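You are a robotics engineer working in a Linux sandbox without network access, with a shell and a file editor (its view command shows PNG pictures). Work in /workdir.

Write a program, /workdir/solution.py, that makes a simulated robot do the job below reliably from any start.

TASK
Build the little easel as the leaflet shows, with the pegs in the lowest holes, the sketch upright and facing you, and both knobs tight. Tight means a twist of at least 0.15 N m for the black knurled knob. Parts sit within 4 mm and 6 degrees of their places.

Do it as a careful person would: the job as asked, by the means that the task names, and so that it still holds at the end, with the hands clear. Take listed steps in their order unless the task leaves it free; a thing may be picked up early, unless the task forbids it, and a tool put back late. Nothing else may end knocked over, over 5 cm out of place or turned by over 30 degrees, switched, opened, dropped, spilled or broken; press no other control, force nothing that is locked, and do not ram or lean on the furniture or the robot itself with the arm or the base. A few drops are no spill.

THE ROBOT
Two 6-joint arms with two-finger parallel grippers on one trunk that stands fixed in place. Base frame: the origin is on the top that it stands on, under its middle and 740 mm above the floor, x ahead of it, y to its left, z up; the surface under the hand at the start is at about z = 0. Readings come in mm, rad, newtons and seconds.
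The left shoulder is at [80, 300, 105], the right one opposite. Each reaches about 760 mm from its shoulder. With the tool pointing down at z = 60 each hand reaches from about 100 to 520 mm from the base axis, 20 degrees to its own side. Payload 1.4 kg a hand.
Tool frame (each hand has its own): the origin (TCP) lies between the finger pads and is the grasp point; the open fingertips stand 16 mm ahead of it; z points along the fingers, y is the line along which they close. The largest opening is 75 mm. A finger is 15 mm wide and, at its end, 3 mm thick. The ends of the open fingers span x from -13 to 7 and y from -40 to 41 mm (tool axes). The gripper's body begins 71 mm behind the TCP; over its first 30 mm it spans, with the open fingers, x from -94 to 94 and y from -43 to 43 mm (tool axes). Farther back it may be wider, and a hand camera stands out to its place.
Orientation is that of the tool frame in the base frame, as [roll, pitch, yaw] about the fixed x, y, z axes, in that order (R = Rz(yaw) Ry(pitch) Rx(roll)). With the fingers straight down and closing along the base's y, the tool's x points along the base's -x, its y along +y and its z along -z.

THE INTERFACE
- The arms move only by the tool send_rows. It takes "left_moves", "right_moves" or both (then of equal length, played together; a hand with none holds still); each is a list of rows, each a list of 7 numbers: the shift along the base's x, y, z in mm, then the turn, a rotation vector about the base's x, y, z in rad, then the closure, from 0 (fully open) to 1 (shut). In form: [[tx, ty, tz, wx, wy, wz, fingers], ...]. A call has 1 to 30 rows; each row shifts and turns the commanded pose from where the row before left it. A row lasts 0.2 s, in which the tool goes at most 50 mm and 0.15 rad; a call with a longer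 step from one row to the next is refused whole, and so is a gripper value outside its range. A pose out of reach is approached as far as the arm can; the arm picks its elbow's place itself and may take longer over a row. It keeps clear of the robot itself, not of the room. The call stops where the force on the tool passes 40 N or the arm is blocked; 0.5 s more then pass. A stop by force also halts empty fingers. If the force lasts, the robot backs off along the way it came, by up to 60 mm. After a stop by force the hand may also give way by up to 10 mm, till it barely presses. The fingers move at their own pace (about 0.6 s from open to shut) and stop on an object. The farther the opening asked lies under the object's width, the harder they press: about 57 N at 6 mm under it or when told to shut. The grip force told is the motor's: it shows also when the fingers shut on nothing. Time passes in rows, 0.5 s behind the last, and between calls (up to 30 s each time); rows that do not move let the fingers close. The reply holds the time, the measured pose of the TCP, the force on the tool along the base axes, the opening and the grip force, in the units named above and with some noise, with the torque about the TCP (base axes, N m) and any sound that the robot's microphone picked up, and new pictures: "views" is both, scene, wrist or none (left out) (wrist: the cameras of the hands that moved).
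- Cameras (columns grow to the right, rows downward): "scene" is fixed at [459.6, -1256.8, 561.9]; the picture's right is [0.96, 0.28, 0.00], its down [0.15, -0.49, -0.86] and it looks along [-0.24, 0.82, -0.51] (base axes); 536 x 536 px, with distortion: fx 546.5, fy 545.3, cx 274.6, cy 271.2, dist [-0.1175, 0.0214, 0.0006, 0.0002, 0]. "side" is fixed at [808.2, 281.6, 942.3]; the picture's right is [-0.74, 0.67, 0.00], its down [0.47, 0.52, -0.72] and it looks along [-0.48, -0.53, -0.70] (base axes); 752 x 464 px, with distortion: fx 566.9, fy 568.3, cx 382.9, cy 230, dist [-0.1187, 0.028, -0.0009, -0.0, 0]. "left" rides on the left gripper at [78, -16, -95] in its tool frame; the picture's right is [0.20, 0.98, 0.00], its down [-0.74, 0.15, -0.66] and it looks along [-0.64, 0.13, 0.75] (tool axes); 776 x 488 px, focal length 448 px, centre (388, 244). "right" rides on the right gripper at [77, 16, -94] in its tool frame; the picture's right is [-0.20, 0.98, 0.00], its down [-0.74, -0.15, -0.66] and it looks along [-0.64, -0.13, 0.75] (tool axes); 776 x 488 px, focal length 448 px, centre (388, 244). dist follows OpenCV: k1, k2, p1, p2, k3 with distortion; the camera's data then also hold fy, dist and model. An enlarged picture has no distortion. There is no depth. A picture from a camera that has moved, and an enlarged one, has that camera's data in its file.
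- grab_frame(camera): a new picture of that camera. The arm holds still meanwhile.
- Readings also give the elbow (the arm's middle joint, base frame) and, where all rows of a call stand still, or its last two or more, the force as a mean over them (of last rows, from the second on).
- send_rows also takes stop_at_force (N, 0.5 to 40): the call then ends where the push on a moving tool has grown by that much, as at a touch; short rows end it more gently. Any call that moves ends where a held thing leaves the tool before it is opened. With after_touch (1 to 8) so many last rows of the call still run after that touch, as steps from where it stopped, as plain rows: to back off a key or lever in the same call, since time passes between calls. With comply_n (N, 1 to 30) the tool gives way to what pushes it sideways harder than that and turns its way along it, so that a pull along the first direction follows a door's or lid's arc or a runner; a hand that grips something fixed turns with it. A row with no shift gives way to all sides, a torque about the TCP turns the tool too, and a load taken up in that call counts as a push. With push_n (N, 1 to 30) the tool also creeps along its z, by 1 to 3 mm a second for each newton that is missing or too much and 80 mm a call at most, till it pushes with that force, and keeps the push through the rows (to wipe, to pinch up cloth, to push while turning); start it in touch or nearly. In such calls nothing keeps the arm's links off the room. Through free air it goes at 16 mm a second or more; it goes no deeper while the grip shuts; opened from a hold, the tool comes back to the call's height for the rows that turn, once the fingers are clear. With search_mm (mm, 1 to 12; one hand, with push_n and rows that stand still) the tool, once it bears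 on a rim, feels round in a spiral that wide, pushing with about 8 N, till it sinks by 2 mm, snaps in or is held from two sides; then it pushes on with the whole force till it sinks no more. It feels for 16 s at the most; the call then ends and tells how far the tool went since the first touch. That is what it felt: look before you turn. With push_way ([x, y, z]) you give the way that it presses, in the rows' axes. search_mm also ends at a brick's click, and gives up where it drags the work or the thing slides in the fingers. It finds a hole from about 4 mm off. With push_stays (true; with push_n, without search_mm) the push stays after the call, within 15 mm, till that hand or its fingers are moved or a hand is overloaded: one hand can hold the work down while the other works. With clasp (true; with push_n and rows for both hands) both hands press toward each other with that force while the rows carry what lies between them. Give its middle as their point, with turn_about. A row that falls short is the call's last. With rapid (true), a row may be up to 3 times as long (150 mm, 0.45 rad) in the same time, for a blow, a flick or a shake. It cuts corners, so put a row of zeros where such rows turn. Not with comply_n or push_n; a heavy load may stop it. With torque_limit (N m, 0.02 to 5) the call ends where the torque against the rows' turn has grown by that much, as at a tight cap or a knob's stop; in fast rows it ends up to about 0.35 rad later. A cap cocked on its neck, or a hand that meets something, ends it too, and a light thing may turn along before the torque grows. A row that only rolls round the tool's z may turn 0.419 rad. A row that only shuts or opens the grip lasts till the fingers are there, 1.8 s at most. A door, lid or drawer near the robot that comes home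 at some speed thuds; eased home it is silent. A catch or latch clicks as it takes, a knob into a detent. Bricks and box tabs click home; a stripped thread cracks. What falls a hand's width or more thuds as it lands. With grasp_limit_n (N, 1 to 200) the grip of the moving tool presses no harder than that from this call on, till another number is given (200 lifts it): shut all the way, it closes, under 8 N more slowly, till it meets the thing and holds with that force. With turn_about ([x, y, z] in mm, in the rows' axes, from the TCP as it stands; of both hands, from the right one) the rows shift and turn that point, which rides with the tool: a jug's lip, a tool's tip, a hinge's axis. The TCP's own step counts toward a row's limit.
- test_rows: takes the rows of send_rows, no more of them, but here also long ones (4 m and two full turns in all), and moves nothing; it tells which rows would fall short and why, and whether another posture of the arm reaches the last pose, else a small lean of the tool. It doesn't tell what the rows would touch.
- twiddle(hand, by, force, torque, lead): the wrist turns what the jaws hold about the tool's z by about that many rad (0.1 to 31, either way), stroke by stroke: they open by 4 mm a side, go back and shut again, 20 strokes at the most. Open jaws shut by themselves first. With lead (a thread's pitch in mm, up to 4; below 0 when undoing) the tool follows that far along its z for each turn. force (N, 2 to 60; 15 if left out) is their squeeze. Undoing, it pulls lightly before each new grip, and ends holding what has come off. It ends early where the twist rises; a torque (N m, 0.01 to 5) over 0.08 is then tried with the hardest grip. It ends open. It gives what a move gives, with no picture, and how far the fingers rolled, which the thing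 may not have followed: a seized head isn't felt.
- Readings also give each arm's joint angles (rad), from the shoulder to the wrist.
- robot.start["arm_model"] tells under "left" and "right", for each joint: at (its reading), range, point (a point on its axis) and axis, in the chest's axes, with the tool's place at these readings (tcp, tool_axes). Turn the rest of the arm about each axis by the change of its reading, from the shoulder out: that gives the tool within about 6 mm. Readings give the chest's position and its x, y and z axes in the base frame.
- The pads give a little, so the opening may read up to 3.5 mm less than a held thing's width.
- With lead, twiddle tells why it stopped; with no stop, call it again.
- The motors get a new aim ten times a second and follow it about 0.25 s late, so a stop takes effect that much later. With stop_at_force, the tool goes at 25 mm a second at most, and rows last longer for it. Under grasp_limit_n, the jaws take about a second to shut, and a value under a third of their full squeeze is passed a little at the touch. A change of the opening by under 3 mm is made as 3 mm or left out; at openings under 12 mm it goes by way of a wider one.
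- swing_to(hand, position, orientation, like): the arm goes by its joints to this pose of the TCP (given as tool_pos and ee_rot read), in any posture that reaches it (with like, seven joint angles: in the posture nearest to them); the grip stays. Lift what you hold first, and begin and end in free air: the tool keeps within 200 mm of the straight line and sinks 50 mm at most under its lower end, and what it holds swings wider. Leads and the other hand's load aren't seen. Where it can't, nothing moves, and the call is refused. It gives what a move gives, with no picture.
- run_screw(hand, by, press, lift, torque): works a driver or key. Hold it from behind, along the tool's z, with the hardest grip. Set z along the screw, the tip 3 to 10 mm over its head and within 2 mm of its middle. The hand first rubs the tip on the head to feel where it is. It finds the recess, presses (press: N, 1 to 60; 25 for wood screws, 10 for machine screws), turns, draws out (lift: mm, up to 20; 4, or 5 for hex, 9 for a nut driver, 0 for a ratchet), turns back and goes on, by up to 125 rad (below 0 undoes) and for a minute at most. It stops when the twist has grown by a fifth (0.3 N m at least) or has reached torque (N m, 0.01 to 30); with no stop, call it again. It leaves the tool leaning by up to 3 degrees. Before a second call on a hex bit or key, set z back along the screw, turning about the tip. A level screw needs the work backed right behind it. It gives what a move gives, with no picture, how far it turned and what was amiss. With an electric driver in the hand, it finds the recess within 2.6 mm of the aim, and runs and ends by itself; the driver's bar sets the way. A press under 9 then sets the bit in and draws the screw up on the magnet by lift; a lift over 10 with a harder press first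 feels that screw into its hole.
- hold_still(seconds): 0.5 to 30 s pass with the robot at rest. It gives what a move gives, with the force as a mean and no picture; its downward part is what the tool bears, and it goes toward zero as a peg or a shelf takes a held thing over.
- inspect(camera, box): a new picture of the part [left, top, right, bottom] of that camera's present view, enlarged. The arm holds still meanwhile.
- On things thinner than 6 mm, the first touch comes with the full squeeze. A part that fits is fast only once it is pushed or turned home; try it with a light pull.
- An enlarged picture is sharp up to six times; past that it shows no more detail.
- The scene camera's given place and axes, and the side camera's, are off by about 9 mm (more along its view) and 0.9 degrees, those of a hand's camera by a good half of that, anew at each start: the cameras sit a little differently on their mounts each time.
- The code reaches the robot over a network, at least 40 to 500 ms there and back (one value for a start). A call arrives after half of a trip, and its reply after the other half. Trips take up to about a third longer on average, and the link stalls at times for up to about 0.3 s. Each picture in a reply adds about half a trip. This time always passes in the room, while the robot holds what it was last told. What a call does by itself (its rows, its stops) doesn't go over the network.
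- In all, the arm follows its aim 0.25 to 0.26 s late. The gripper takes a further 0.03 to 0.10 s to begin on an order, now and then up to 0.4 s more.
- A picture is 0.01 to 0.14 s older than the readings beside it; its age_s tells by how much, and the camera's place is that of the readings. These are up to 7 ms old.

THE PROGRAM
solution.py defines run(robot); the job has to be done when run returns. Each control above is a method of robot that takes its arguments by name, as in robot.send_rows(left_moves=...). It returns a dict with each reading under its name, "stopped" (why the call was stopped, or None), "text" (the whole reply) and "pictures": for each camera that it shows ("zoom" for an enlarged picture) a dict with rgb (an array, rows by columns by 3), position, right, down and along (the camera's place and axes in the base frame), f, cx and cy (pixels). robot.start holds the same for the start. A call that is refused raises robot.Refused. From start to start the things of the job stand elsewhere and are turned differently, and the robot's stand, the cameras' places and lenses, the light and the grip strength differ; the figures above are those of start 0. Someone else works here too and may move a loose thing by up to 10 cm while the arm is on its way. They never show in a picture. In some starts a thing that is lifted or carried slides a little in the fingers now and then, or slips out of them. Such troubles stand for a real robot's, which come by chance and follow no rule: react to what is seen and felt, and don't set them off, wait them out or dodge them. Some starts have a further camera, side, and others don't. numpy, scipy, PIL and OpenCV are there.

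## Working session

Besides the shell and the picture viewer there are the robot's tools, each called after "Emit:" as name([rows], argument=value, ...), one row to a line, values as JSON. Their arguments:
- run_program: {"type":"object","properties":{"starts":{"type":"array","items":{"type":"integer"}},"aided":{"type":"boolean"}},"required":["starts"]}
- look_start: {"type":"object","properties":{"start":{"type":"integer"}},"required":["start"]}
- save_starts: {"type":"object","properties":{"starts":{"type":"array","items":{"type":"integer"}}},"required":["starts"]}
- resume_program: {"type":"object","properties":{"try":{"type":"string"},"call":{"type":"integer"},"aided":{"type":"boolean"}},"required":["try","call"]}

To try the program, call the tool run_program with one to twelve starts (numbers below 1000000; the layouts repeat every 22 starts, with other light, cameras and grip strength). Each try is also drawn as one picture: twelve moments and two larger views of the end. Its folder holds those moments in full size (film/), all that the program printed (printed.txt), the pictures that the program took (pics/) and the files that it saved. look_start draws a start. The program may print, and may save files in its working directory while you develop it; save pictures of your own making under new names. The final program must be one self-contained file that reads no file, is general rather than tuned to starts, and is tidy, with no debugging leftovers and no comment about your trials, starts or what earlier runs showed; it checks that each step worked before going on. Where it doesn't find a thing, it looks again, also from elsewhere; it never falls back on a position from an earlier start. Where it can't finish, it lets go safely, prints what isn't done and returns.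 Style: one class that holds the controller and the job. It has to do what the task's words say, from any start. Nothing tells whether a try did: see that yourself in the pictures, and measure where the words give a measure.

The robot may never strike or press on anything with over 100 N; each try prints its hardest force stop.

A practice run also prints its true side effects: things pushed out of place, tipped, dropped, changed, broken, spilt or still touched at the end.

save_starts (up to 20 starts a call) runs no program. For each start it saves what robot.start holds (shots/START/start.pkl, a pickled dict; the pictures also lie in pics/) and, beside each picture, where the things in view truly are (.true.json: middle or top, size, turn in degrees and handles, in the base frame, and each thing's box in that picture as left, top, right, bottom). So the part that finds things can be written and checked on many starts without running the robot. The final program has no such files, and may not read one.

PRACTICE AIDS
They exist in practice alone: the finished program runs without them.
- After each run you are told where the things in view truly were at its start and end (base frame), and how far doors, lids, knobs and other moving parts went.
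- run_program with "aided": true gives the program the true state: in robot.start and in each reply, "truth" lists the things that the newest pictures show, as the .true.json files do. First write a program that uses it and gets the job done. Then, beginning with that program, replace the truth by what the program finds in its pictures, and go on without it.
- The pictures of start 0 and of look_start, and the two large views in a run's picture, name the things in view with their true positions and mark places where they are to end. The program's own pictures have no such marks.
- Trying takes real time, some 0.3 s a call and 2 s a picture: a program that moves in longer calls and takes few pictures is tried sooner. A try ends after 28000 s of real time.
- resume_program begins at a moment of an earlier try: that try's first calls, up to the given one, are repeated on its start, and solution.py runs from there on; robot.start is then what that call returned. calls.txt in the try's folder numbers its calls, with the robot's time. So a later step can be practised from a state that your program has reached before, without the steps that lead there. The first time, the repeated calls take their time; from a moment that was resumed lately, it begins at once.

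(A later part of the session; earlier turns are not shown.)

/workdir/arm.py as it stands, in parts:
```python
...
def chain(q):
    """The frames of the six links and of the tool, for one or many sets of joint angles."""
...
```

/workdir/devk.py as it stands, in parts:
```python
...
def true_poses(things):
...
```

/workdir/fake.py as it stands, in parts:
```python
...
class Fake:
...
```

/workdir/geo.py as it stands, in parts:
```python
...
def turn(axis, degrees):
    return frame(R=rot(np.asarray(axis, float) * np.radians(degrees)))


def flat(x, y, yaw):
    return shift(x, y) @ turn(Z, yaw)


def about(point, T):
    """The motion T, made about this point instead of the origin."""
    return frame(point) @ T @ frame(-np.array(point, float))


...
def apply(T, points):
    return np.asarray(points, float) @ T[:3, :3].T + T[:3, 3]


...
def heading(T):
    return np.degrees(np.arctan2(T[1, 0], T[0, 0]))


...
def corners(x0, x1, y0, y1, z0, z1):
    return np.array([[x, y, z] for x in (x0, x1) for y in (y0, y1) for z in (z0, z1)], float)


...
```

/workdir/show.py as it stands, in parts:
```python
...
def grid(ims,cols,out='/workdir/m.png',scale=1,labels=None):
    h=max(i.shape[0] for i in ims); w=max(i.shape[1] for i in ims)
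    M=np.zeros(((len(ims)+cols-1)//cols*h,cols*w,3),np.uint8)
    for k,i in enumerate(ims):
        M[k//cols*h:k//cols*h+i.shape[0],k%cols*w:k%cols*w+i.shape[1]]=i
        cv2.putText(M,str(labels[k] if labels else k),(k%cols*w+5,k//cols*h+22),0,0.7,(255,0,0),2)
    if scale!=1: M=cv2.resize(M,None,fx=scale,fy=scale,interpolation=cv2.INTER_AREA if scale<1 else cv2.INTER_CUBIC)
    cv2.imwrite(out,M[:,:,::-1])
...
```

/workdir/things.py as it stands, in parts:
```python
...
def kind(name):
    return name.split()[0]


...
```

Emit:
run_program(starts=[4,3,5,8,9,11,14,15], aided=true)

```text
start 4: the program crashed; ended at 137 s after 41 calls; force stops 0; side effects: none; picture: runs/024_start4/film.png
truly, at the start (base frame, mm): easel plinth middle [349.0, -46.0, 14.0], turned 142.0 degrees; easel upright middle [432.0, -216.0, 9.0], turned 141.0 degrees; easel brace middle [201.0, 66.0, 31.0], turned 135.0 degrees; ledge peg middle [143.0, 132.0, 31.0], turned 135.0 degrees; easel upright middle [586.0, -159.0, 9.0], turned 131.0 degrees; easel brace middle [169.0, 98.0, 31.0], turned 135.0 degrees; ledge peg middle [112.0, 163.0, 31.0], turned 135.0 degrees; dust trough middle [442.0, 74.0, 8.0], turned 145.0 degrees; easel ledge middle [498.0, -417.0, 12.0], turned 123.0 degrees; cornfield sketch middle [113.0, 70.0, 56.0], turned 135.0 degrees; dark clamp bar middle [624.0, -344.0, 10.0], turned 116.0 degrees; easel top rail middle [698.0, -258.0, 7.0], turned 135.0 degrees; black knurled knob middle [318.0, 157.0, 8.0], turned 139.0 degrees; black knurled knob middle [262.0, 137.0, 8.0], turned 175.0 degrees; easel leaflet middle [295.0, -582.0, 133.0], turned 135.0 degrees
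truly, at the end (base frame, mm): easel plinth middle [349.0, -46.0, 14.0], turned 142.0 degrees; easel upright middle [432.0, -216.0, 9.0], turned 141.0 degrees; easel brace middle [201.0, 66.0, 31.0], turned 135.0 degrees; ledge peg middle [143.0, 132.0, 31.0], turned 135.0 degrees; easel upright middle [586.0, -159.0, 9.0], turned 131.0 degrees; easel brace middle [169.0, 98.0, 31.0], turned 135.0 degrees; ledge peg middle [112.0, 163.0, 31.0], turned 135.0 degrees; dust trough middle [442.0, 74.0, 8.0], turned 145.0 degrees; easel ledge middle [498.0, -417.0, 12.0], turned 123.0 degrees; cornfield sketch middle [113.0, 70.0, 56.0], turned 135.0 degrees; dark clamp bar middle [624.0, -344.0, 10.0], turned 116.0 degrees; easel top rail middle [698.0, -258.0, 7.0], turned 135.0 degrees; black knurled knob middle [318.0, 157.0, 8.0], turned 139.0 degrees; black knurled knob middle [262.0, 137.0, 8.0], turned 175.0 degrees; easel leaflet middle [295.0, -582.0, 133.0], turned 135.0 degrees
LOST ['clamp', 'rail']
Traceback (most recent call last):
  File "solution.py", line 11, in run
    b.locate(); b.save('survey'); b.calibrate(); b.save('cal'); b.say(b.fixed)
    ~~~~~~~~^^
  File "/workdir/job.py", line 96, in locate
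    raise Failure(f"nowhere to be seen: {', '.join(self.lost)}")
core.Failure: nowhere to be seen: clamp

start 3: the program crashed; ended at 156 s after 45 calls; force stops 0; side effects: none; picture: runs/024_start3/film.png
truly, at the start (base frame, mm): easel plinth middle [271.0, -272.0, 14.0], turned 86.0 degrees; easel upright middle [173.0, -431.0, 9.0], turned 84.0 degrees; easel brace middle [240.0, -95.0, 31.0], turned 90.0 degrees; ledge peg middle [245.0, -8.0, 31.0], turned 90.0 degrees; easel upright middle [349.0, -513.0, 9.0], turned 88.0 degrees; easel brace middle [240.0, -50.0, 31.0], turned 90.0 degrees; ledge peg middle [245.0, 36.0, 31.0], turned 90.0 degrees; dust trough middle [397.0, -308.0, 8.0], turned 84.0 degrees; easel ledge middle [104.0, -640.0, 12.0], turned 76.0 degrees; cornfield sketch middle [180.0, -30.0, 56.0], turned 90.0 degrees; dark clamp bar middle [257.0, -654.0, 10.0], turned 121.0 degrees; easel top rail middle [380.0, -665.0, 7.0], turned 97.0 degrees; black knurled knob middle [405.0, -119.0, 8.0], turned 118.0 degrees; black knurled knob middle [447.0, -43.0, 8.0], turned 101.0 degrees
truly, at the end (base frame, mm): easel plinth middle [271.0, -272.0, 14.0], turned 86.0 degrees; easel upright middle [173.0, -431.0, 9.0], turned 84.0 degrees; easel brace middle [240.0, -95.0, 31.0], turned 90.0 degrees; ledge peg middle [245.0, -8.0, 31.0], turned 90.0 degrees; easel upright middle [349.0, -513.0, 9.0], turned 88.0 degrees; easel brace middle [240.0, -50.0, 31.0], turned 90.0 degrees; ledge peg middle [245.0, 36.0, 31.0], turned 90.0 degrees; dust trough middle [397.0, -308.0, 8.0], turned 84.0 degrees; easel ledge middle [104.0, -640.0, 12.0], turned 76.0 degrees; cornfield sketch middle [180.0, -30.0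, 56.0], turned 90.0 degrees; dark clamp bar middle [257.0, -654.0, 10.0], turned 121.0 degrees; easel top rail middle [380.0, -665.0, 7.0], turned 97.0 degrees; black knurled knob middle [405.0, -119.0, 8.0], turned 118.0 degrees; black knurled knob middle [447.0, -43.0, 8.0], turned 101.0 degrees; easel leaflet middle [-91.0, -600.0, 133.0], turned 87.0 degrees
LOST ['plinth', 'clamp', 'rail']
Traceback (most recent call last):
  File "solution.py", line 11, in run
    b.locate(); b.save('survey'); b.calibrate(); b.save('cal'); b.say(b.fixed)
    ~~~~~~~~^^
  File "/workdir/job.py", line 96, in locate
    raise Failure(f"nowhere to be seen: {', '.join(self.lost)}")
core.Failure: nowhere to be seen: clamp

start 5: the program ran to its end; ended at 140 s after 48 calls; force stops 0; side effects: none; picture: runs/024_start5/film.png
truly, at the start (base frame, mm): easel plinth middle [241.0, -248.0, 14.0], turned 73.0 degrees; easel upright middle [313.0, -405.0, 9.0], turned 86.0 degrees; easel brace middle [290.0, -45.0, 31.0], turned 90.0 degrees; ledge peg middle [295.0, 42.0, 31.0], turned 90.0 degrees; easel upright middle [320.0, -460.0, 9.0], turned 89.0 degrees; easel brace middle [290.0, 0.0, 31.0], turned 90.0 degrees; ledge peg middle [295.0, 86.0, 31.0], turned 90.0 degrees; dust trough middle [456.0, -161.0, 8.0], turned 123.0 degrees; easel ledge middle [230.0, -586.0, 12.0], turned 96.0 degrees; cornfield sketch middle [230.0, 20.0, 56.0], turned 90.0 degrees; dark clamp bar middle [320.0, -619.0, 10.0], turned 87.0 degrees; easel top rail middle [419.0, -596.0, 7.0], turned 80.0 degrees; black knurled knob middle [418.0, -46.0, 8.0], turned 89.0 degrees; black knurled knob middle [403.0, 61.0, 8.0], turned 85.0 degrees
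truly, at the end (base frame, mm): easel plinth middle [241.0, -248.0, 14.0], turned 73.0 degrees; easel upright middle [313.0, -405.0, 9.0], turned 86.0 degrees; easel brace middle [290.0, -45.0, 31.0], turned 90.0 degrees; ledge peg middle [295.0, 42.0, 31.0], turned 90.0 degrees; easel upright middle [320.0, -460.0, 9.0], turned 89.0 degrees; easel brace middle [290.0, 0.0, 31.0], turned 90.0 degrees; ledge peg middle [295.0, 86.0, 31.0], turned 90.0 degrees; dust trough middle [456.0, -161.0, 8.0], turned 123.0 degrees; easel ledge middle [230.0, -586.0, 12.0], turned 96.0 degrees; cornfield sketch middle [230.0, 20.0, 56.0], turned 90.0 degrees; dark clamp bar middle [320.0, -619.0, 10.0], turned 87.0 degrees; easel top rail middle [419.0, -596.0, 7.0], turned 80.0 degrees; black knurled knob middle [418.0, -46.0, 8.0], turned 89.0 degrees; black knurled knob middle [403.0, 61.0, 8.0], turned 85.0 degrees
LOST ['plinth', 'leaflet', 'rail']
CK survey call 40 t 123 real 175 send 99 grab 30
CK cal call 48 t 140 real 204 send 109 grab 35 insp 6
['scene', 'side']

start 8: the program crashed; ended at 145 s after 45 calls; force stops 0; side effects: none; picture: runs/024_start8/film.png
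truly, at the start (base frame, mm): easel plinth middle [228.0, -253.0, 14.0], turned 100.0 degrees; easel upright middle [308.0, -421.0, 9.0], turned 87.0 degrees; easel brace middle [240.0, -95.0, 31.0], turned 90.0 degrees; ledge peg middle [245.0, -8.0, 31.0], turned 90.0 degrees; easel upright middle [260.0, -470.0, 9.0], turned 90.0 degrees; easel brace middle [240.0, -50.0, 31.0], turned 90.0 degrees; ledge peg middle [245.0, 36.0, 31.0], turned 90.0 degrees; dust trough middle [394.0, -251.0, 8.0], turned 104.0 degrees; easel ledge middle [175.0, -643.0, 12.0], turned 89.0 degrees; cornfield sketch middle [180.0, -30.0, 56.0], turned 90.0 degrees; dark clamp bar middle [293.0, -680.0, 10.0], turned 87.0 degrees; easel top rail middle [394.0, -677.0, 7.0], turned 70.0 degrees; black knurled knob middle [399.0, -127.0, 8.0], turned 70.0 degrees; black knurled knob middle [424.0, -44.0, 8.0], turned 53.0 degrees
truly, at the end (base frame, mm): easel plinth middle [228.0, -253.0, 14.0], turned 100.0 degrees; easel upright middle [308.0, -421.0, 9.0], turned 87.0 degrees; easel brace middle [240.0, -95.0, 31.0], turned 90.0 degrees; ledge peg middle [245.0, -8.0, 31.0], turned 90.0 degrees; easel upright middle [260.0, -470.0, 9.0], turned 90.0 degrees; easel brace middle [240.0, -50.0, 31.0], turned 90.0 degrees; ledge peg middle [245.0, 36.0, 31.0], turned 90.0 degrees; dust trough middle [394.0, -251.0, 8.0], turned 104.0 degrees; easel ledge middle [175.0, -643.0, 12.0], turned 89.0 degrees; cornfield sketch middle [180.0, -30.0, 56.0], turned 90.0 degrees; dark clamp bar middle [293.0, -680.0, 10.0], turned 87.0 degrees; easel top rail middle [394.0, -677.0, 7.0], turned 70.0 degrees; black knurled knob middle [399.0, -127.0, 8.0], turned 70.0 degrees; black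 knurled knob middle [424.0, -44.0, 8.0], turned 53.0 degrees; easel leaflet middle [4.0, -654.0, 133.0], turned 83.0 degrees
LOST ['plinth', 'leaflet', 'clamp', 'rail', 'trough']
Traceback (most recent call last):
  File "solution.py", line 11, in run
    b.locate(); b.save('survey'); b.calibrate(); b.save('cal'); b.say(b.fixed)
    ~~~~~~~~^^
  File "/workdir/job.py", line 96, in locate
    raise Failure(f"nowhere to be seen: {', '.join(self.lost)}")
core.Failure: nowhere to be seen: clamp

start 9: the program crashed; ended at 144 s after 47 calls; force stops 0; side effects: none; picture: runs/024_start9/film.png
truly, at the start (base frame, mm): easel plinth middle [257.0, -316.0, 14.0], turned 96.0 degrees; easel upright middle [316.0, -461.0, 9.0], turned 85.0 degrees; easel brace middle [240.0, -95.0, 31.0], turned 90.0 degrees; ledge peg middle [245.0, -8.0, 31.0], turned 90.0 degrees; easel upright middle [271.0, -505.0, 9.0], turned 90.0 degrees; easel brace middle [240.0, -50.0, 31.0], turned 90.0 degrees; ledge peg middle [245.0, 36.0, 31.0], turned 90.0 degrees; dust trough middle [408.0, -341.0, 8.0], turned 71.0 degrees; easel ledge middle [195.0, -631.0, 12.0], turned 93.0 degrees; cornfield sketch middle [180.0, -30.0, 56.0], turned 90.0 degrees; dark clamp bar middle [286.0, -677.0, 10.0], turned 89.0 degrees; easel top rail middle [404.0, -635.0, 7.0], turned 108.0 degrees; black knurled knob middle [384.0, -185.0, 8.0], turned 109.0 degrees; black knurled knob middle [356.0, -9.0, 8.0], turned 114.0 degrees
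truly, at the end (base frame, mm): easel plinth middle [257.0, -316.0, 14.0], turned 96.0 degrees; easel upright middle [316.0, -461.0, 9.0], turned 85.0 degrees; easel brace middle [240.0, -95.0, 31.0], turned 90.0 degrees; ledge peg middle [245.0, -8.0, 31.0], turned 90.0 degrees; easel upright middle [271.0, -505.0, 9.0], turned 90.0 degrees; easel brace middle [240.0, -50.0, 31.0], turned 90.0 degrees; ledge peg middle [245.0, 36.0, 31.0], turned 90.0 degrees; dust trough middle [408.0, -341.0, 8.0], turned 71.0 degrees; easel ledge middle [195.0, -631.0, 12.0], turned 93.0 degrees; cornfield sketch middle [180.0, -30.0, 56.0], turned 90.0 degrees; dark clamp bar middle [286.0, -677.0, 10.0], turned 89.0 degrees; easel top rail middle [404.0, -635.0, 7.0], turned 108.0 degrees; black knurled knob middle [384.0, -185.0, 8.0], turned 109.0 degrees; black knurled knob middle [356.0, -9.0, 8.0], turned 114.0 degrees; easel leaflet middle [-35.0, -664.0, 133.0], turned 72.0 degrees
LOST ['plinth', 'rail', 'trough']
Traceback (most recent call last):
  File "solution.py", line 11, in run
    b.locate(); b.save('survey'); b.calibrate(); b.save('cal'); b.say(b.fixed)
    ~~~~~~~~^^
  File "/workdir/job.py", line 96, in locate
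    raise Failure(f"nowhere to be seen: {', '.join(self.lost)}")
core.Failure: nowhere to be seen: plinth

start 11: the program crashed; ended at 126 s after 39 calls; force stops 0; side effects: none; picture: runs/024_start11/film.png
truly, at the start (base frame, mm): easel plinth middle [247.0, -290.0, 14.0], turned 69.0 degrees; easel upright middle [236.0, -453.0, 9.0], turned 89.0 degrees; easel brace middle [240.0, -95.0, 31.0], turned 90.0 degrees; ledge peg middle [245.0, -8.0, 31.0], turned 90.0 degrees; easel upright middle [226.0, -515.0, 9.0], turned 99.0 degrees; easel brace middle [240.0, -50.0, 31.0], turned 90.0 degrees; ledge peg middle [245.0, 36.0, 31.0], turned 90.0 degrees; dust trough middle [431.0, -336.0, 8.0], turned 107.0 degrees; easel ledge middle [174.0, -692.0, 12.0], turned 95.0 degrees; cornfield sketch middle [180.0, -30.0, 56.0], turned 90.0 degrees; dark clamp bar middle [269.0, -686.0, 10.0], turned 85.0 degrees; easel top rail middle [351.0, -694.0, 7.0], turned 87.0 degrees; black knurled knob middle [387.0, -78.0, 8.0], turned 100.0 degrees; black knurled knob middle [390.0, -27.0, 8.0], turned 84.0 degrees
truly, at the end (base frame, mm): easel plinth middle [247.0, -290.0, 14.0], turned 69.0 degrees; easel upright middle [236.0, -453.0, 9.0], turned 89.0 degrees; easel brace middle [240.0, -95.0, 31.0], turned 90.0 degrees; ledge peg middle [245.0, -8.0, 31.0], turned 90.0 degrees; easel upright middle [226.0, -515.0, 9.0], turned 99.0 degrees; easel brace middle [240.0, -50.0, 31.0], turned 90.0 degrees; ledge peg middle [245.0, 36.0, 31.0], turned 90.0 degrees; dust trough middle [431.0, -336.0, 8.0], turned 107.0 degrees; easel ledge middle [174.0, -692.0, 12.0], turned 95.0 degrees; cornfield sketch middle [180.0, -30.0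, 56.0], turned 90.0 degrees; dark clamp bar middle [269.0, -686.0, 10.0], turned 85.0 degrees; easel top rail middle [351.0, -694.0, 7.0], turned 87.0 degrees; black knurled knob middle [387.0, -78.0, 8.0], turned 100.0 degrees; black knurled knob middle [390.0, -27.0, 8.0], turned 84.0 degrees; easel leaflet middle [-66.0, -631.0, 133.0], turned 94.0 degrees
LOST ['holder', 'plinth', 'upright 2']
Traceback (most recent call last):
  File "solution.py", line 11, in run
    b.locate(); b.save('survey'); b.calibrate(); b.save('cal'); b.say(b.fixed)
    ~~~~~~~~^^
  File "/workdir/job.py", line 96, in locate
    raise Failure(f"nowhere to be seen: {', '.join(self.lost)}")
core.Failure: nowhere to be seen: holder, upright 2

start 14: the program ran to its end; ended at 139 s after 48 calls; force stops 0; side effects: none; picture: runs/024_start14/film.png
truly, at the start (base frame, mm): easel plinth middle [235.0, -226.0, 14.0], turned 112.0 degrees; easel upright middle [321.0, -399.0, 9.0], turned 87.0 degrees; easel brace middle [290.0, -45.0, 31.0], turned 90.0 degrees; ledge peg middle [295.0, 42.0, 31.0], turned 90.0 degrees; easel upright middle [315.0, -455.0, 9.0], turned 85.0 degrees; easel brace middle [290.0, 0.0, 31.0], turned 90.0 degrees; ledge peg middle [295.0, 86.0, 31.0], turned 90.0 degrees; dust trough middle [429.0, -227.0, 8.0], turned 76.0 degrees; easel ledge middle [212.0, -607.0, 12.0], turned 87.0 degrees; cornfield sketch middle [230.0, 20.0, 56.0], turned 90.0 degrees; dark clamp bar middle [327.0, -608.0, 10.0], turned 86.0 degrees; easel top rail middle [471.0, -591.0, 7.0], turned 73.0 degrees; black knurled knob middle [446.0, -69.0, 8.0], turned 68.0 degrees; black knurled knob middle [371.0, -56.0, 8.0], turned 84.0 degrees
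truly, at the end (base frame, mm): easel plinth middle [235.0, -226.0, 14.0], turned 112.0 degrees; easel upright middle [321.0, -399.0, 9.0], turned 87.0 degrees; easel brace middle [290.0, -45.0, 31.0], turned 90.0 degrees; ledge peg middle [295.0, 42.0, 31.0], turned 90.0 degrees; easel upright middle [315.0, -455.0, 9.0], turned 85.0 degrees; easel brace middle [290.0, 0.0, 31.0], turned 90.0 degrees; ledge peg middle [295.0, 86.0, 31.0], turned 90.0 degrees; dust trough middle [429.0, -227.0, 8.0], turned 76.0 degrees; easel ledge middle [212.0, -607.0, 12.0], turned 87.0 degrees; cornfield sketch middle [230.0, 20.0, 56.0], turned 90.0 degrees; dark clamp bar middle [327.0, -608.0, 10.0], turned 86.0 degrees; easel top rail middle [471.0, -591.0, 7.0], turned 73.0 degrees; black knurled knob middle [446.0, -69.0, 8.0], turned 68.0 degrees; black knurled knob middle [371.0, -56.0, 8.0], turned 84.0 degrees
LOST ['ledge', 'trough']
CK survey call 40 t 122 real 189 send 105 grab 31
CK cal call 48 t 139 real 220 send 115 grab 37 insp 7
['scene', 'side']

start 15: the program ran to its end; ended at 100 s after 30 calls; force stops 0; side effects: none; picture: runs/024_start15/film.png
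truly, at the start (base frame, mm): easel plinth middle [279.0, -232.0, 14.0], turned 97.0 degrees; easel upright middle [346.0, -377.0, 9.0], turned 87.0 degrees; easel brace middle [290.0, -45.0, 31.0], turned 90.0 degrees; ledge peg middle [295.0, 42.0, 31.0], turned 90.0 degrees; easel upright middle [317.0, -455.0, 9.0], turned 94.0 degrees; easel brace middle [290.0, 0.0, 31.0], turned 90.0 degrees; ledge peg middle [295.0, 86.0, 31.0], turned 90.0 degrees; dust trough middle [472.0, -169.0, 8.0], turned 93.0 degrees; easel ledge middle [254.0, -588.0, 12.0], turned 89.0 degrees; cornfield sketch middle [230.0, 20.0, 56.0], turned 90.0 degrees; dark clamp bar middle [335.0, -600.0, 10.0], turned 92.0 degrees; easel top rail middle [439.0, -618.0, 7.0], turned 87.0 degrees; black knurled knob middle [377.0, -75.0, 8.0], turned 64.0 degrees; black knurled knob middle [451.0, 41.0, 8.0], turned 75.0 degrees
truly, at the end (base frame, mm): easel plinth middle [279.0, -232.0, 14.0], turned 97.0 degrees; easel upright middle [346.0, -377.0, 9.0], turned 87.0 degrees; easel brace middle [290.0, -45.0, 31.0], turned 90.0 degrees; ledge peg middle [295.0, 42.0, 31.0], turned 90.0 degrees; easel upright middle [317.0, -455.0, 9.0], turned 94.0 degrees; easel brace middle [290.0, 0.0, 31.0], turned 90.0 degrees; ledge peg middle [295.0, 86.0, 31.0], turned 90.0 degrees; dust trough middle [472.0, -169.0, 8.0], turned 93.0 degrees; easel ledge middle [254.0, -588.0, 12.0], turned 89.0 degrees; cornfield sketch middle [230.0, 20.0, 56.0], turned 90.0 degrees; dark clamp bar middle [335.0, -600.0, 10.0], turned 92.0 degrees; easel top rail middle [439.0, -618.0, 7.0], turned 87.0 degrees; black knurled knob middle [377.0, -75.0, 8.0], turned 64.0 degrees; black knurled knob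 middle [451.0, 41.0, 8.0], turned 75.0 degrees
LOST ['holder', 'clamp', 'trough']
CK survey call 21 t 68 real 101 send 56 grab 19
CK cal call 30 t 99 real 145 send 77 grab 25 insp 7
['scene', 'side']
```

```bash
cd /workdir; python3 - <<'E'
import glob,cv2
from show import grid
ims=[];lab=[]
for k in (8,11,3):
    fs=sorted(glob.glob(f'runs/024_start{k}/pics/*_right.png'))
    fs=[f for f in fs if '000_' not in f][:5]
    ims+=[cv2.imread(f)[:,:,::-1] for f in fs]; lab+=[f'{k} {f[-13:-10]}' for f in fs]
grid([ims[5*j+i] for i in range(5) for j in range(3)],3,scale=.66,labels=[lab[5*j+i] for i in range(5) for j in range(3)])
E
grep -v '^#.* t[0-9]' runs/024_start8/log.txt | grep -E 'grab|glance.*(plinth|clamp|rail|trough)|body|ways' | awk '/glance/{if($(NF-1)<0.4) next} {print}' | head -50 | cut -c1-100
```

```text
#2 grab_frame {'camera': 'right'}
   body leaflet 0.0 0
   body leaflet 0.0 0
   body leaflet 0.0 0
   glance rail [ 200. -184.] -72.0 0.42 0.57
   glance trough [368. 348.] -90.0 0.53 1.0
   glance trough [460. 224.] -6.0 0.49 1.0
   glance trough [332. 348.] -90.0 0.49 1.0
   body knob 1 0.38 24
   body knob 1 0.56 25
   body knob 1 0.5 22
   body knob 2 0.38 24
   body knob 2 0.56 25
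   body knob 2 0.5 22
#4 grab_frame {'camera': 'right'}
   body holder 0.96 54
   ways [0.44 0.95]
   glance plinth [ 236. -248.] 13.255648705841761 0.56 0.57
   glance plinth [ 208. -224.] -76.74435129415824 0.44 0.59
   glance plinth [ 248. -212.] -82.74435129415824 0.4 0.76
   glance rail [ 216. -164.] -77.25661063938038 0.54 0.97
   glance rail [ 288. -212.] 12.743389360619613 0.48 0.94
   glance rail [496. -44.] 0.7433893606196126 0.45 0.82
   glance trough [492.  80.] -11.256610639380387 0.4 0.91
   body knob 1 0.96 25
   ways [0.97 0.97]
   body knob 2 1.0 23
   ways [1. 1.]
#7 grab_frame {'camera': 'right'}
   body leaflet 0.12 69
   body ledge 0.74 34
   ways [0.42 0.55]
   glance rail [ 308. -432.] -87.23958903139352 0.77 1.0
   glance rail [ 272. -432.] -87.23958903139352 0.63 0.78
   glance rail [ 268. -484.] -81.23958903139352 0.59 0.72
   body rail 0.65 63
   ways [0.54 0.54]
   body rail 0.65 54
   ways [0.59 0.59]
   body rail 0.7 50
   ways [0.6 0.6]
   body upright 1 0.94 65
   ways [0.7  0.95]
   body upright 2 0.84 57
   ways [0.86 0.97]
   glance trough [ 360. -288.] 20.677559163446464 0.75 1.0
   glance trough [ 344. -256.] 26.677559163446464 0.54 0.96
   glance trough [ 368. -324.] 14.677559163446464 0.5 1.0
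   body trough 0.69 52
   ways [0.69 0.69]
```

View /workdir/m.png

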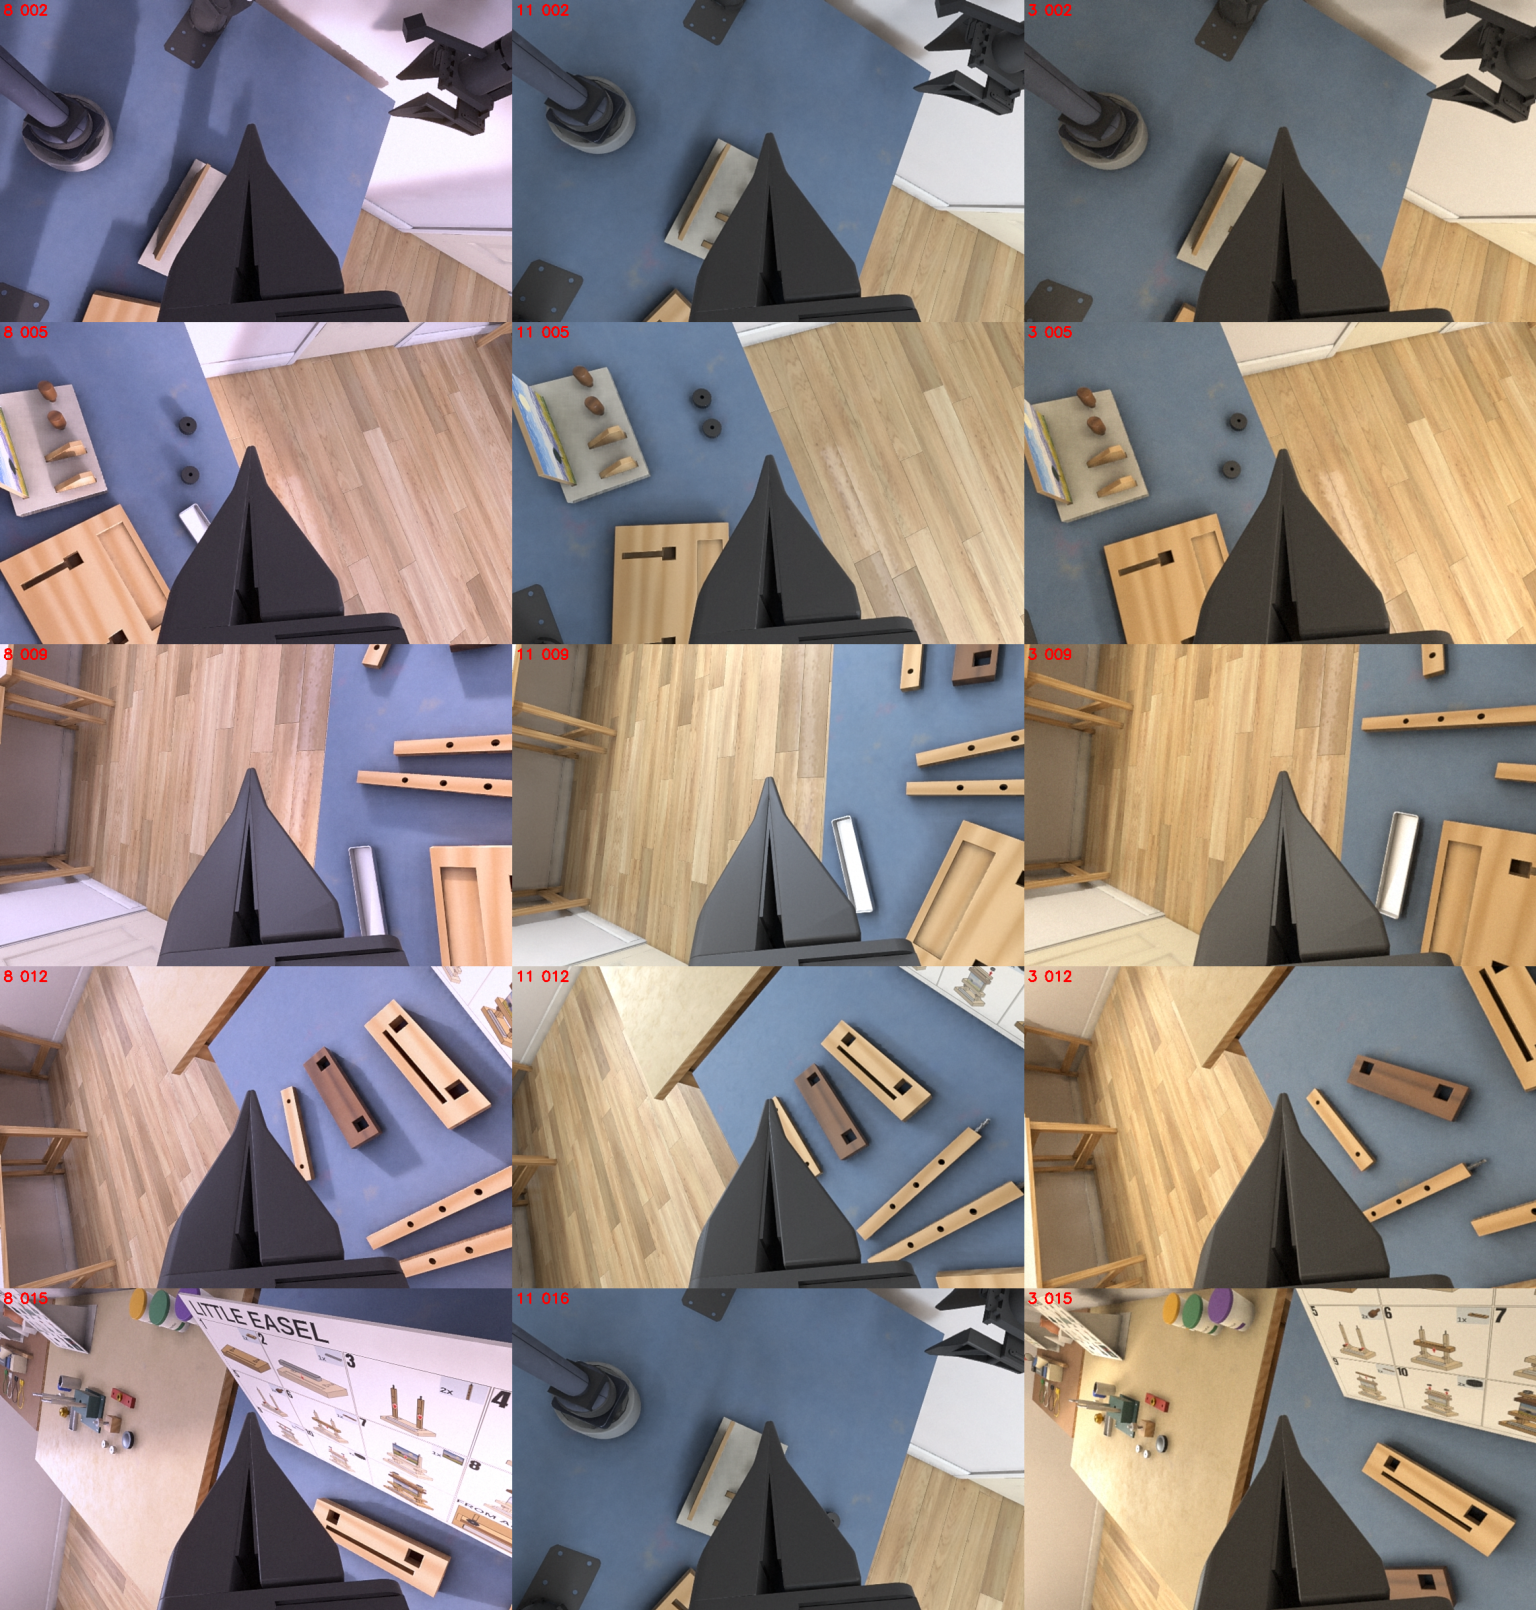

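```bash
cd /workdir; grep -v '^#.* t[0-9]' runs/024_start8/log.txt | sed -n '/^#10 grab/,/^#13 grab/p' | grep -E 'grab|glance (clamp|rail|ledge)|body|ways|see' | cut -c1-110; grep -v '^#.* t[0-9]' runs/024_start3/log.txt | sed -n '/^#10 grab/,/^#13 grab/p' | grep -E 'grab|glance (clamp|rail|ledge)|body|ways|see' | cut -c1-110; head -3 runs/024_start8/calls.txt | cut -c1-200; cat runs/024_start8/pics/012_right.json | tr -d ' \n'
```

```text
1 4.1 s send_rows
2 4.2 s grab_frame
3 9.8 s send_rows
{"position":[187.1,-493.8,461.4],"right":[-0.6849,0.4282,-0.5895],"down":[0.582,0.8083,-0.0891],"along":[0.4383,-0.4041,-0.8028],"f":448.3,"cx":388.0,"cy":244.0,"age_s":0.084}
```

```bash
cd /workdir; for k in 8 3; do grep -v '^#.* t[0-9]' runs/024_start$k/log.txt | awk '/grab/{n++} n==4' | grep -E 'grab|glance (clamp|rail|ledge)|body|ways|see' | grep -v 'n 0 odds' | cut -c1-110; done
```

```text
#9 grab_frame {'camera': 'right'}
   see right upright 1: share 0.46 n 93 odds 2.8 d [-1.4 -9.4  0.9] [ 0.7  0.3 -0. ]
   see right upright 2: share 0.92 n 59 odds 3.3 d [-0.1 42.4  4.3] [-2.7  0.1 -0.3]
   body leaflet 0.84 32
   ways [0.41 0.81]
   body leaflet 0.14 29
   body leaflet 0.55 29
   glance ledge [ 268. -652.] -3.2661773799476967 0.7 1.0
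   glance ledge [ 152. -624.] 2.7338226200523033 0.65 1.0
   glance ledge [ 268. -604.] -3.2661773799476967 0.53 1.0
   body ledge 0.56 59
   body ledge 1.0 46
   ways [0.6  0.92]
   see right ledge: share 0.92 n 88 odds 0.7 d [0.1 0.1 1. ] [-0.   0.1  0. ]
   glance clamp [ 268. -656.] 2.508742515142189 0.93 1.0
   glance clamp [ 268. -692.] 2.508742515142189 0.64 1.0
   glance clamp [ 268. -620.] 2.508742515142189 0.6 1.0
   body clamp 0.84 55
   ways [0.71 0.77]
   body clamp 0.62 52
   ways [0.48 0.48]
   glance rail [ 360. -648.] -15.491257484857812 0.54 0.87
   glance rail [ 236. -396.] -87.49125748485781 0.51 0.63
   glance rail [ 280. -648.] -3.491257484857811 0.49 1.0
   body rail 0.81 42
   ways [0.72 0.72]
   body trough 0.66 38
   ways [0.68 0.68]
#9 grab_frame {'camera': 'right'}
   see right leaflet: share 0.00 n 11 odds 0.0 d [0.2 0.6 0. ] [ 0. -0. -0.]
   see right upright 1: share 0.09 n 66 odds 2.3 d [ 1.9 12.6 -1.2] [ 0.3  0.  -0.1]
   see right trough: share 0.31 n 16 odds 0.4 d [-0.2 -2.1 -0.3] [-0.   0.  -0.1]
   glance ledge [ 224. -632.] 33.19769132859276 0.7 1.0
   glance ledge [ 200. -592.] 33.19769132859276 0.59 0.96
   glance ledge [ 252. -668.] 33.19769132859276 0.55 1.0
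   body ledge 0.63 43
   ways [0.42 0.36]
   glance clamp [ 220. -624.] 33.19769132859276 0.89 1.0
   glance clamp [ 240. -656.] 33.19769132859276 0.66 1.0
   glance clamp [ 200. -588.] 33.19769132859276 0.6 0.95
   body clamp 1.0 40
   ways [0.77 0.84]
   body clamp 0.6 43
   ways [0.46 0.47]
   body clamp 0.59 44
   glance rail [ 340. -632.] 9.197691328592759 0.89 1.0
   glance rail [ 332. -592.] 9.197691328592759 0.64 0.86
   glance rail [ 344. -668.] 9.197691328592759 0.63 1.0
   body rail 0.7 46
   ways [0.68 0.68]
   body rail 0.75 40
   ways [0.61 0.61]
   body rail 0.53 45
   body upright 2 0.54 48
   body upright 2 0.74 39
   ways [0.62 0.56]
   body upright 2 1.0 27
   ways [0.63 0.79]
   see right upright 2: share 0.79 n 53 odds 0.1 d [-0.3 -0.   0.1] [ 0.  0. -0.]
```

```bash
cd /workdir; cat > t_opt.py <<'E'
from fake import *
from job import *
from scipy.optimize import differential_evolution
rng=np.random.default_rng(0)
P=[];N=[]
for k in range(22):
    f=Fake(k); TP=true_poses(f.start['truth']); h=heading(TP['holder'])
    R=about(STAND,turn(Z,-h))
    for rep in range(3):
        for n,T in TP.items():
            w=WIRES[kind(n)]; c=corners(*np.c_[w.min(0),w.max(0)].ravel()); c=np.r_[c,(c+c[[1,0,3,2,5,4,7,6]])/2 if kind(n)=='upright' else (c+c[[2,3,0,1,6,7,4,5]])/2]
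            d=rng.normal(size=3)*[15,15,0]+(rep==2)*rng.normal(size=3)*[35,35,0]
            P.append(apply(R@T,c)+d); N.append((k,kind(n),rep))
P=np.array(P)
mask=np.zeros((488,776),np.uint8); eye=inv(MOUNT)
for link,side,_,pts in ARM[2:]:
    if link==6:
        p=apply(eye,pts); p=p[p[:,2]>10]
        if len(p)>2: cv2.fillConvexPoly(mask,cv2.convexHull((p[:,:2]/p[:,2:]*448+[388,244]).astype(np.int32)),1)
mask=np.pad(mask,1,constant_values=1)
def seen(x,n):
    pans=np.linspace(x[5],x[6],n); q=np.radians(np.c_[pans,np.tile(x[:5],(n,1))]); C=inv(chain(q[0])[6]@MOUNT)
    out=[]
    for qq in q:
        p=apply(inv(chain(qq)[6]@MOUNT),P); uv=(p[...,:2]/np.maximum(p[...,2:],1)*448+[389,245]).astype(int)
        fr=1-mask[uv[...,1].clip(0,489),uv[...,0].clip(0,777)].mean(1)
        out.append(np.clip((fr-.75)/.25,0,1)**2*np.clip((800-np.linalg.norm(p.mean(1),axis=1))/150,0,1))
    return np.array(out)
def cost(x,n=6):
    q=np.radians(np.r_[0,x[:5]]); T=chain(q)[6]
    s=np.sort(seen(x,n),axis=0)
    return -(s[-1].mean()+.25*s[-2].mean())+.02*max(330-T[2,3],0)+.3*max(.85+(T@MOUNT)[2,2],0)
lim=np.degrees(LIMITS)
for seed in (0,1):
    r=differential_evolution(cost,[(-20,40),(lim[0,2]+10,110),(0,80),(-78,78),(-108,108),(0,70),(-95,-20)],seed=seed,maxiter=40,popsize=10,polish=False)
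    x=r.x.round(); T=chain(np.radians(np.r_[0,x[:5]]))[6]; s=np.sort(seen(x,6),axis=0)
    print(x,r.fun,T[:3,3],(T@MOUNT)[:3,3],(T@MOUNT)[:3,2],(s[-1]>.9).mean(),(s[-2]>.9).mean(),[n for n,v in zip(N,s[-1]) if v<.5 and n[2]==0])
E
time python3 t_opt.py
```

```text
[-20.  72.  80. -23. 107.  25. -95.] -1.0583313821465157 [ 311.38 -196.02  419.45] [ 251.47 -169.1   524.71] [ 0.47 -0.24 -0.85] 0.9090909090909091 0.42272727272727273 [(0, 'plinth', 0), (3, 'plinth', 0), (6, 'plinth', 0), (8, 'plinth', 0), (10, 'plinth', 0), (11, 'plinth', 0), (13, 'plinth', 0), (14, 'plinth', 0), (14, 'rail', 0), (16, 'plinth', 0), (16, 'holder', 0), (17, 'plinth', 0), (18, 'plinth', 0), (19, 'plinth', 0), (20, 'plinth', 0)]
[-19.  73.  80. -23. 108.  22. -94.] -1.0604350320410714 [ 318.41 -196.23  410.18] [ 263.25 -169.93  518.16] [ 0.43 -0.23 -0.87] 0.906060606060606 0.45 [(0, 'plinth', 0), (3, 'plinth', 0), (8, 'plinth', 0), (11, 'plinth', 0), (13, 'plinth', 0), (14, 'plinth', 0), (16, 'plinth', 0), (16, 'holder', 0), (17, 'plinth', 0), (19, 'plinth', 0), (20, 'plinth', 0), (21, 'plinth', 0)]
real	1m7.824s
user	1m7.712s
sys	0m0.140s
```

```bash
cd /workdir; cat > t_opt2.py <<'E'
exec(open('t_opt.py').read().split('def seen')[0])
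LF=[]
for x,y,a in [(295,-582,45),(-91,-600,-3),(4,-654,-7),(-35,-664,-18),(-66,-631,4),(-157,-520,15),(60,-720,10),(-100,-490,0)]*8:
    T=flat(x,y,a); T=about(STAND,turn(Z,-45))@T if a==45 else T
    c=np.array([[96-.57*z,yy,z] for z in(0,0,60,60) for yy in(-210,-140,-70,0)]); LF.append(apply(T,c)+rng.normal(size=3)*[15,15,0]); N.append((99,'leaflet',0))
P=np.r_[P,LF]
need=np.array([{'plinth':.85,'holder':.9,'leaflet':.8}.get(n[1],1) for n in N])
def seen(q):
    p=apply(inv(chain(np.radians(q))[6]@MOUNT),P); uv=(p[...,:2]/np.maximum(p[...,2:],1)*448+[389,245]).astype(int)
    fr=1-mask[uv[...,1].clip(0,489),uv[...,0].clip(0,777)].mean(1)
    return np.clip((fr-need+.25)/.25,0,1)**2*np.clip((800-np.linalg.norm(p.mean(1),axis=1))/150,0,1)
Q=np.array([[pan,sh,el,80,yw,ro] for pan in range(-80,61,5) for sh,el in((-10,83),(-19,73),(0,83),(-15,78)) for yw in(-60,-50,-40,-30,-20) for ro in(75,90,105)])
Q=np.array([q for q in Q if chain(np.radians(q))[6][2,3]>325]); S=np.array([seen(q) for q in Q]); print(len(Q))
def val(s): s=np.sort(s,axis=0); return s[-1].mean(-1)+.2*s[-2].mean(-1)
for n in (5,6):
    I=list(rng.choice(len(Q),n))
    for it in range(4):
        for j in range(n):
            o=np.sort(S[[i for a,i in enumerate(I) if a!=j]],axis=0); a,b=o[-1],o[-2]
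            I[j]=int((np.maximum(a,S).mean(1)+.2*np.maximum(b,np.minimum(a,S)).mean(1)).argmax())
    I.sort(reverse=True); s=np.sort(S[I],axis=0); print(Q[I].tolist(),(s[-1]>.9).mean(),(s[-2]>.9).mean(),[m[:2] for m,v in zip(N,s[-1]) if v<.5 and m[2]==0])
    for i in I: print(Q[i],{k:round(np.mean([v>.9 for m,v in zip(N,S[i]) if m[1]==k]),1) for k in SHAPES if any(m[1]==k and v>.9 for m,v in zip(N,S[i]))})
E
time python3 t_opt2.py 2>&1 | sed 's/np.float64//g'
```

```text
1218
[[-30, 0, 83, 80, -60, 105], [-35, -10, 83, 80, -40, 105], [-60, -10, 83, 80, -40, 105], [-75, -19, 73, 80, -20, 75], [-80, -19, 73, 80, -30, 105]] 0.9585635359116023 0.30248618784530384 [(99, 'leaflet'), (99, 'leaflet'), (99, 'leaflet'), (99, 'leaflet'), (99, 'leaflet'), (99, 'leaflet'), (99, 'leaflet'), (99, 'leaflet')]
[-30   0  83  80 -60 105] {'trough': (0.1), 'knob': (0.9), 'holder': (1.0)}
[-35 -10  83  80 -40 105] {'plinth': (0.5), 'trough': (0.5), 'upright': (0.0), 'rail': (0.4), 'knob': (0.8)}
[-60 -10  83  80 -40 105] {'plinth': (0.5), 'trough': (0.7), 'upright': (0.3), 'clamp': (0.0), 'rail': (0.8), 'knob': (0.1)}
[-75 -19  73  80 -20  75] {'ledge': (0.8), 'clamp': (0.6), 'leaflet': (0.7)}
[-80 -19  73  80 -30 105] {'upright': (0.8), 'ledge': (0.3), 'clamp': (0.6), 'rail': (0.9)}
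[[20, -19, 73, 80, -20, 105], [-10, -10, 83, 80, -50, 105], [-35, -19, 73, 80, -20, 105], [-50, -10, 83, 80, -40, 105], [-75, -19, 73, 80, -20, 75], [-80, -19, 73, 80, -30, 105]] 0.962707182320442 0.5069060773480663 [(16, 'plinth'), (99, 'leaflet'), (99, 'leaflet'), (99, 'leaflet'), (99, 'leaflet'), (99, 'leaflet'), (99, 'leaflet'), (99, 'leaflet'), (99, 'leaflet')]
[ 20 -19  73  80 -20 105] {'plinth': (0.3), 'knob': (0.9), 'holder': (0.5)}
[-10 -10  83  80 -50 105] {'trough': (0.1), 'knob': (0.7), 'holder': (0.9)}
[-35 -19  73  80 -20 105] {'plinth': (0.2), 'trough': (0.5), 'upright': (0.8), 'rail': (0.0), 'knob': (0.0)}
[-50 -10  83  80 -40 105] {'plinth': (0.7), 'trough': (0.9), 'upright': (0.2), 'clamp': (0.0), 'rail': (0.7), 'knob': (0.3)}
[-75 -19  73  80 -20  75] {'ledge': (0.8), 'clamp': (0.6), 'leaflet': (0.7)}
[-80 -19  73  80 -30 105] {'upright': (0.8), 'ledge': (0.3), 'clamp': (0.6), 'rail': (0.9)}
real	0m4.133s
user	0m4.041s
sys	0m0.288s
```

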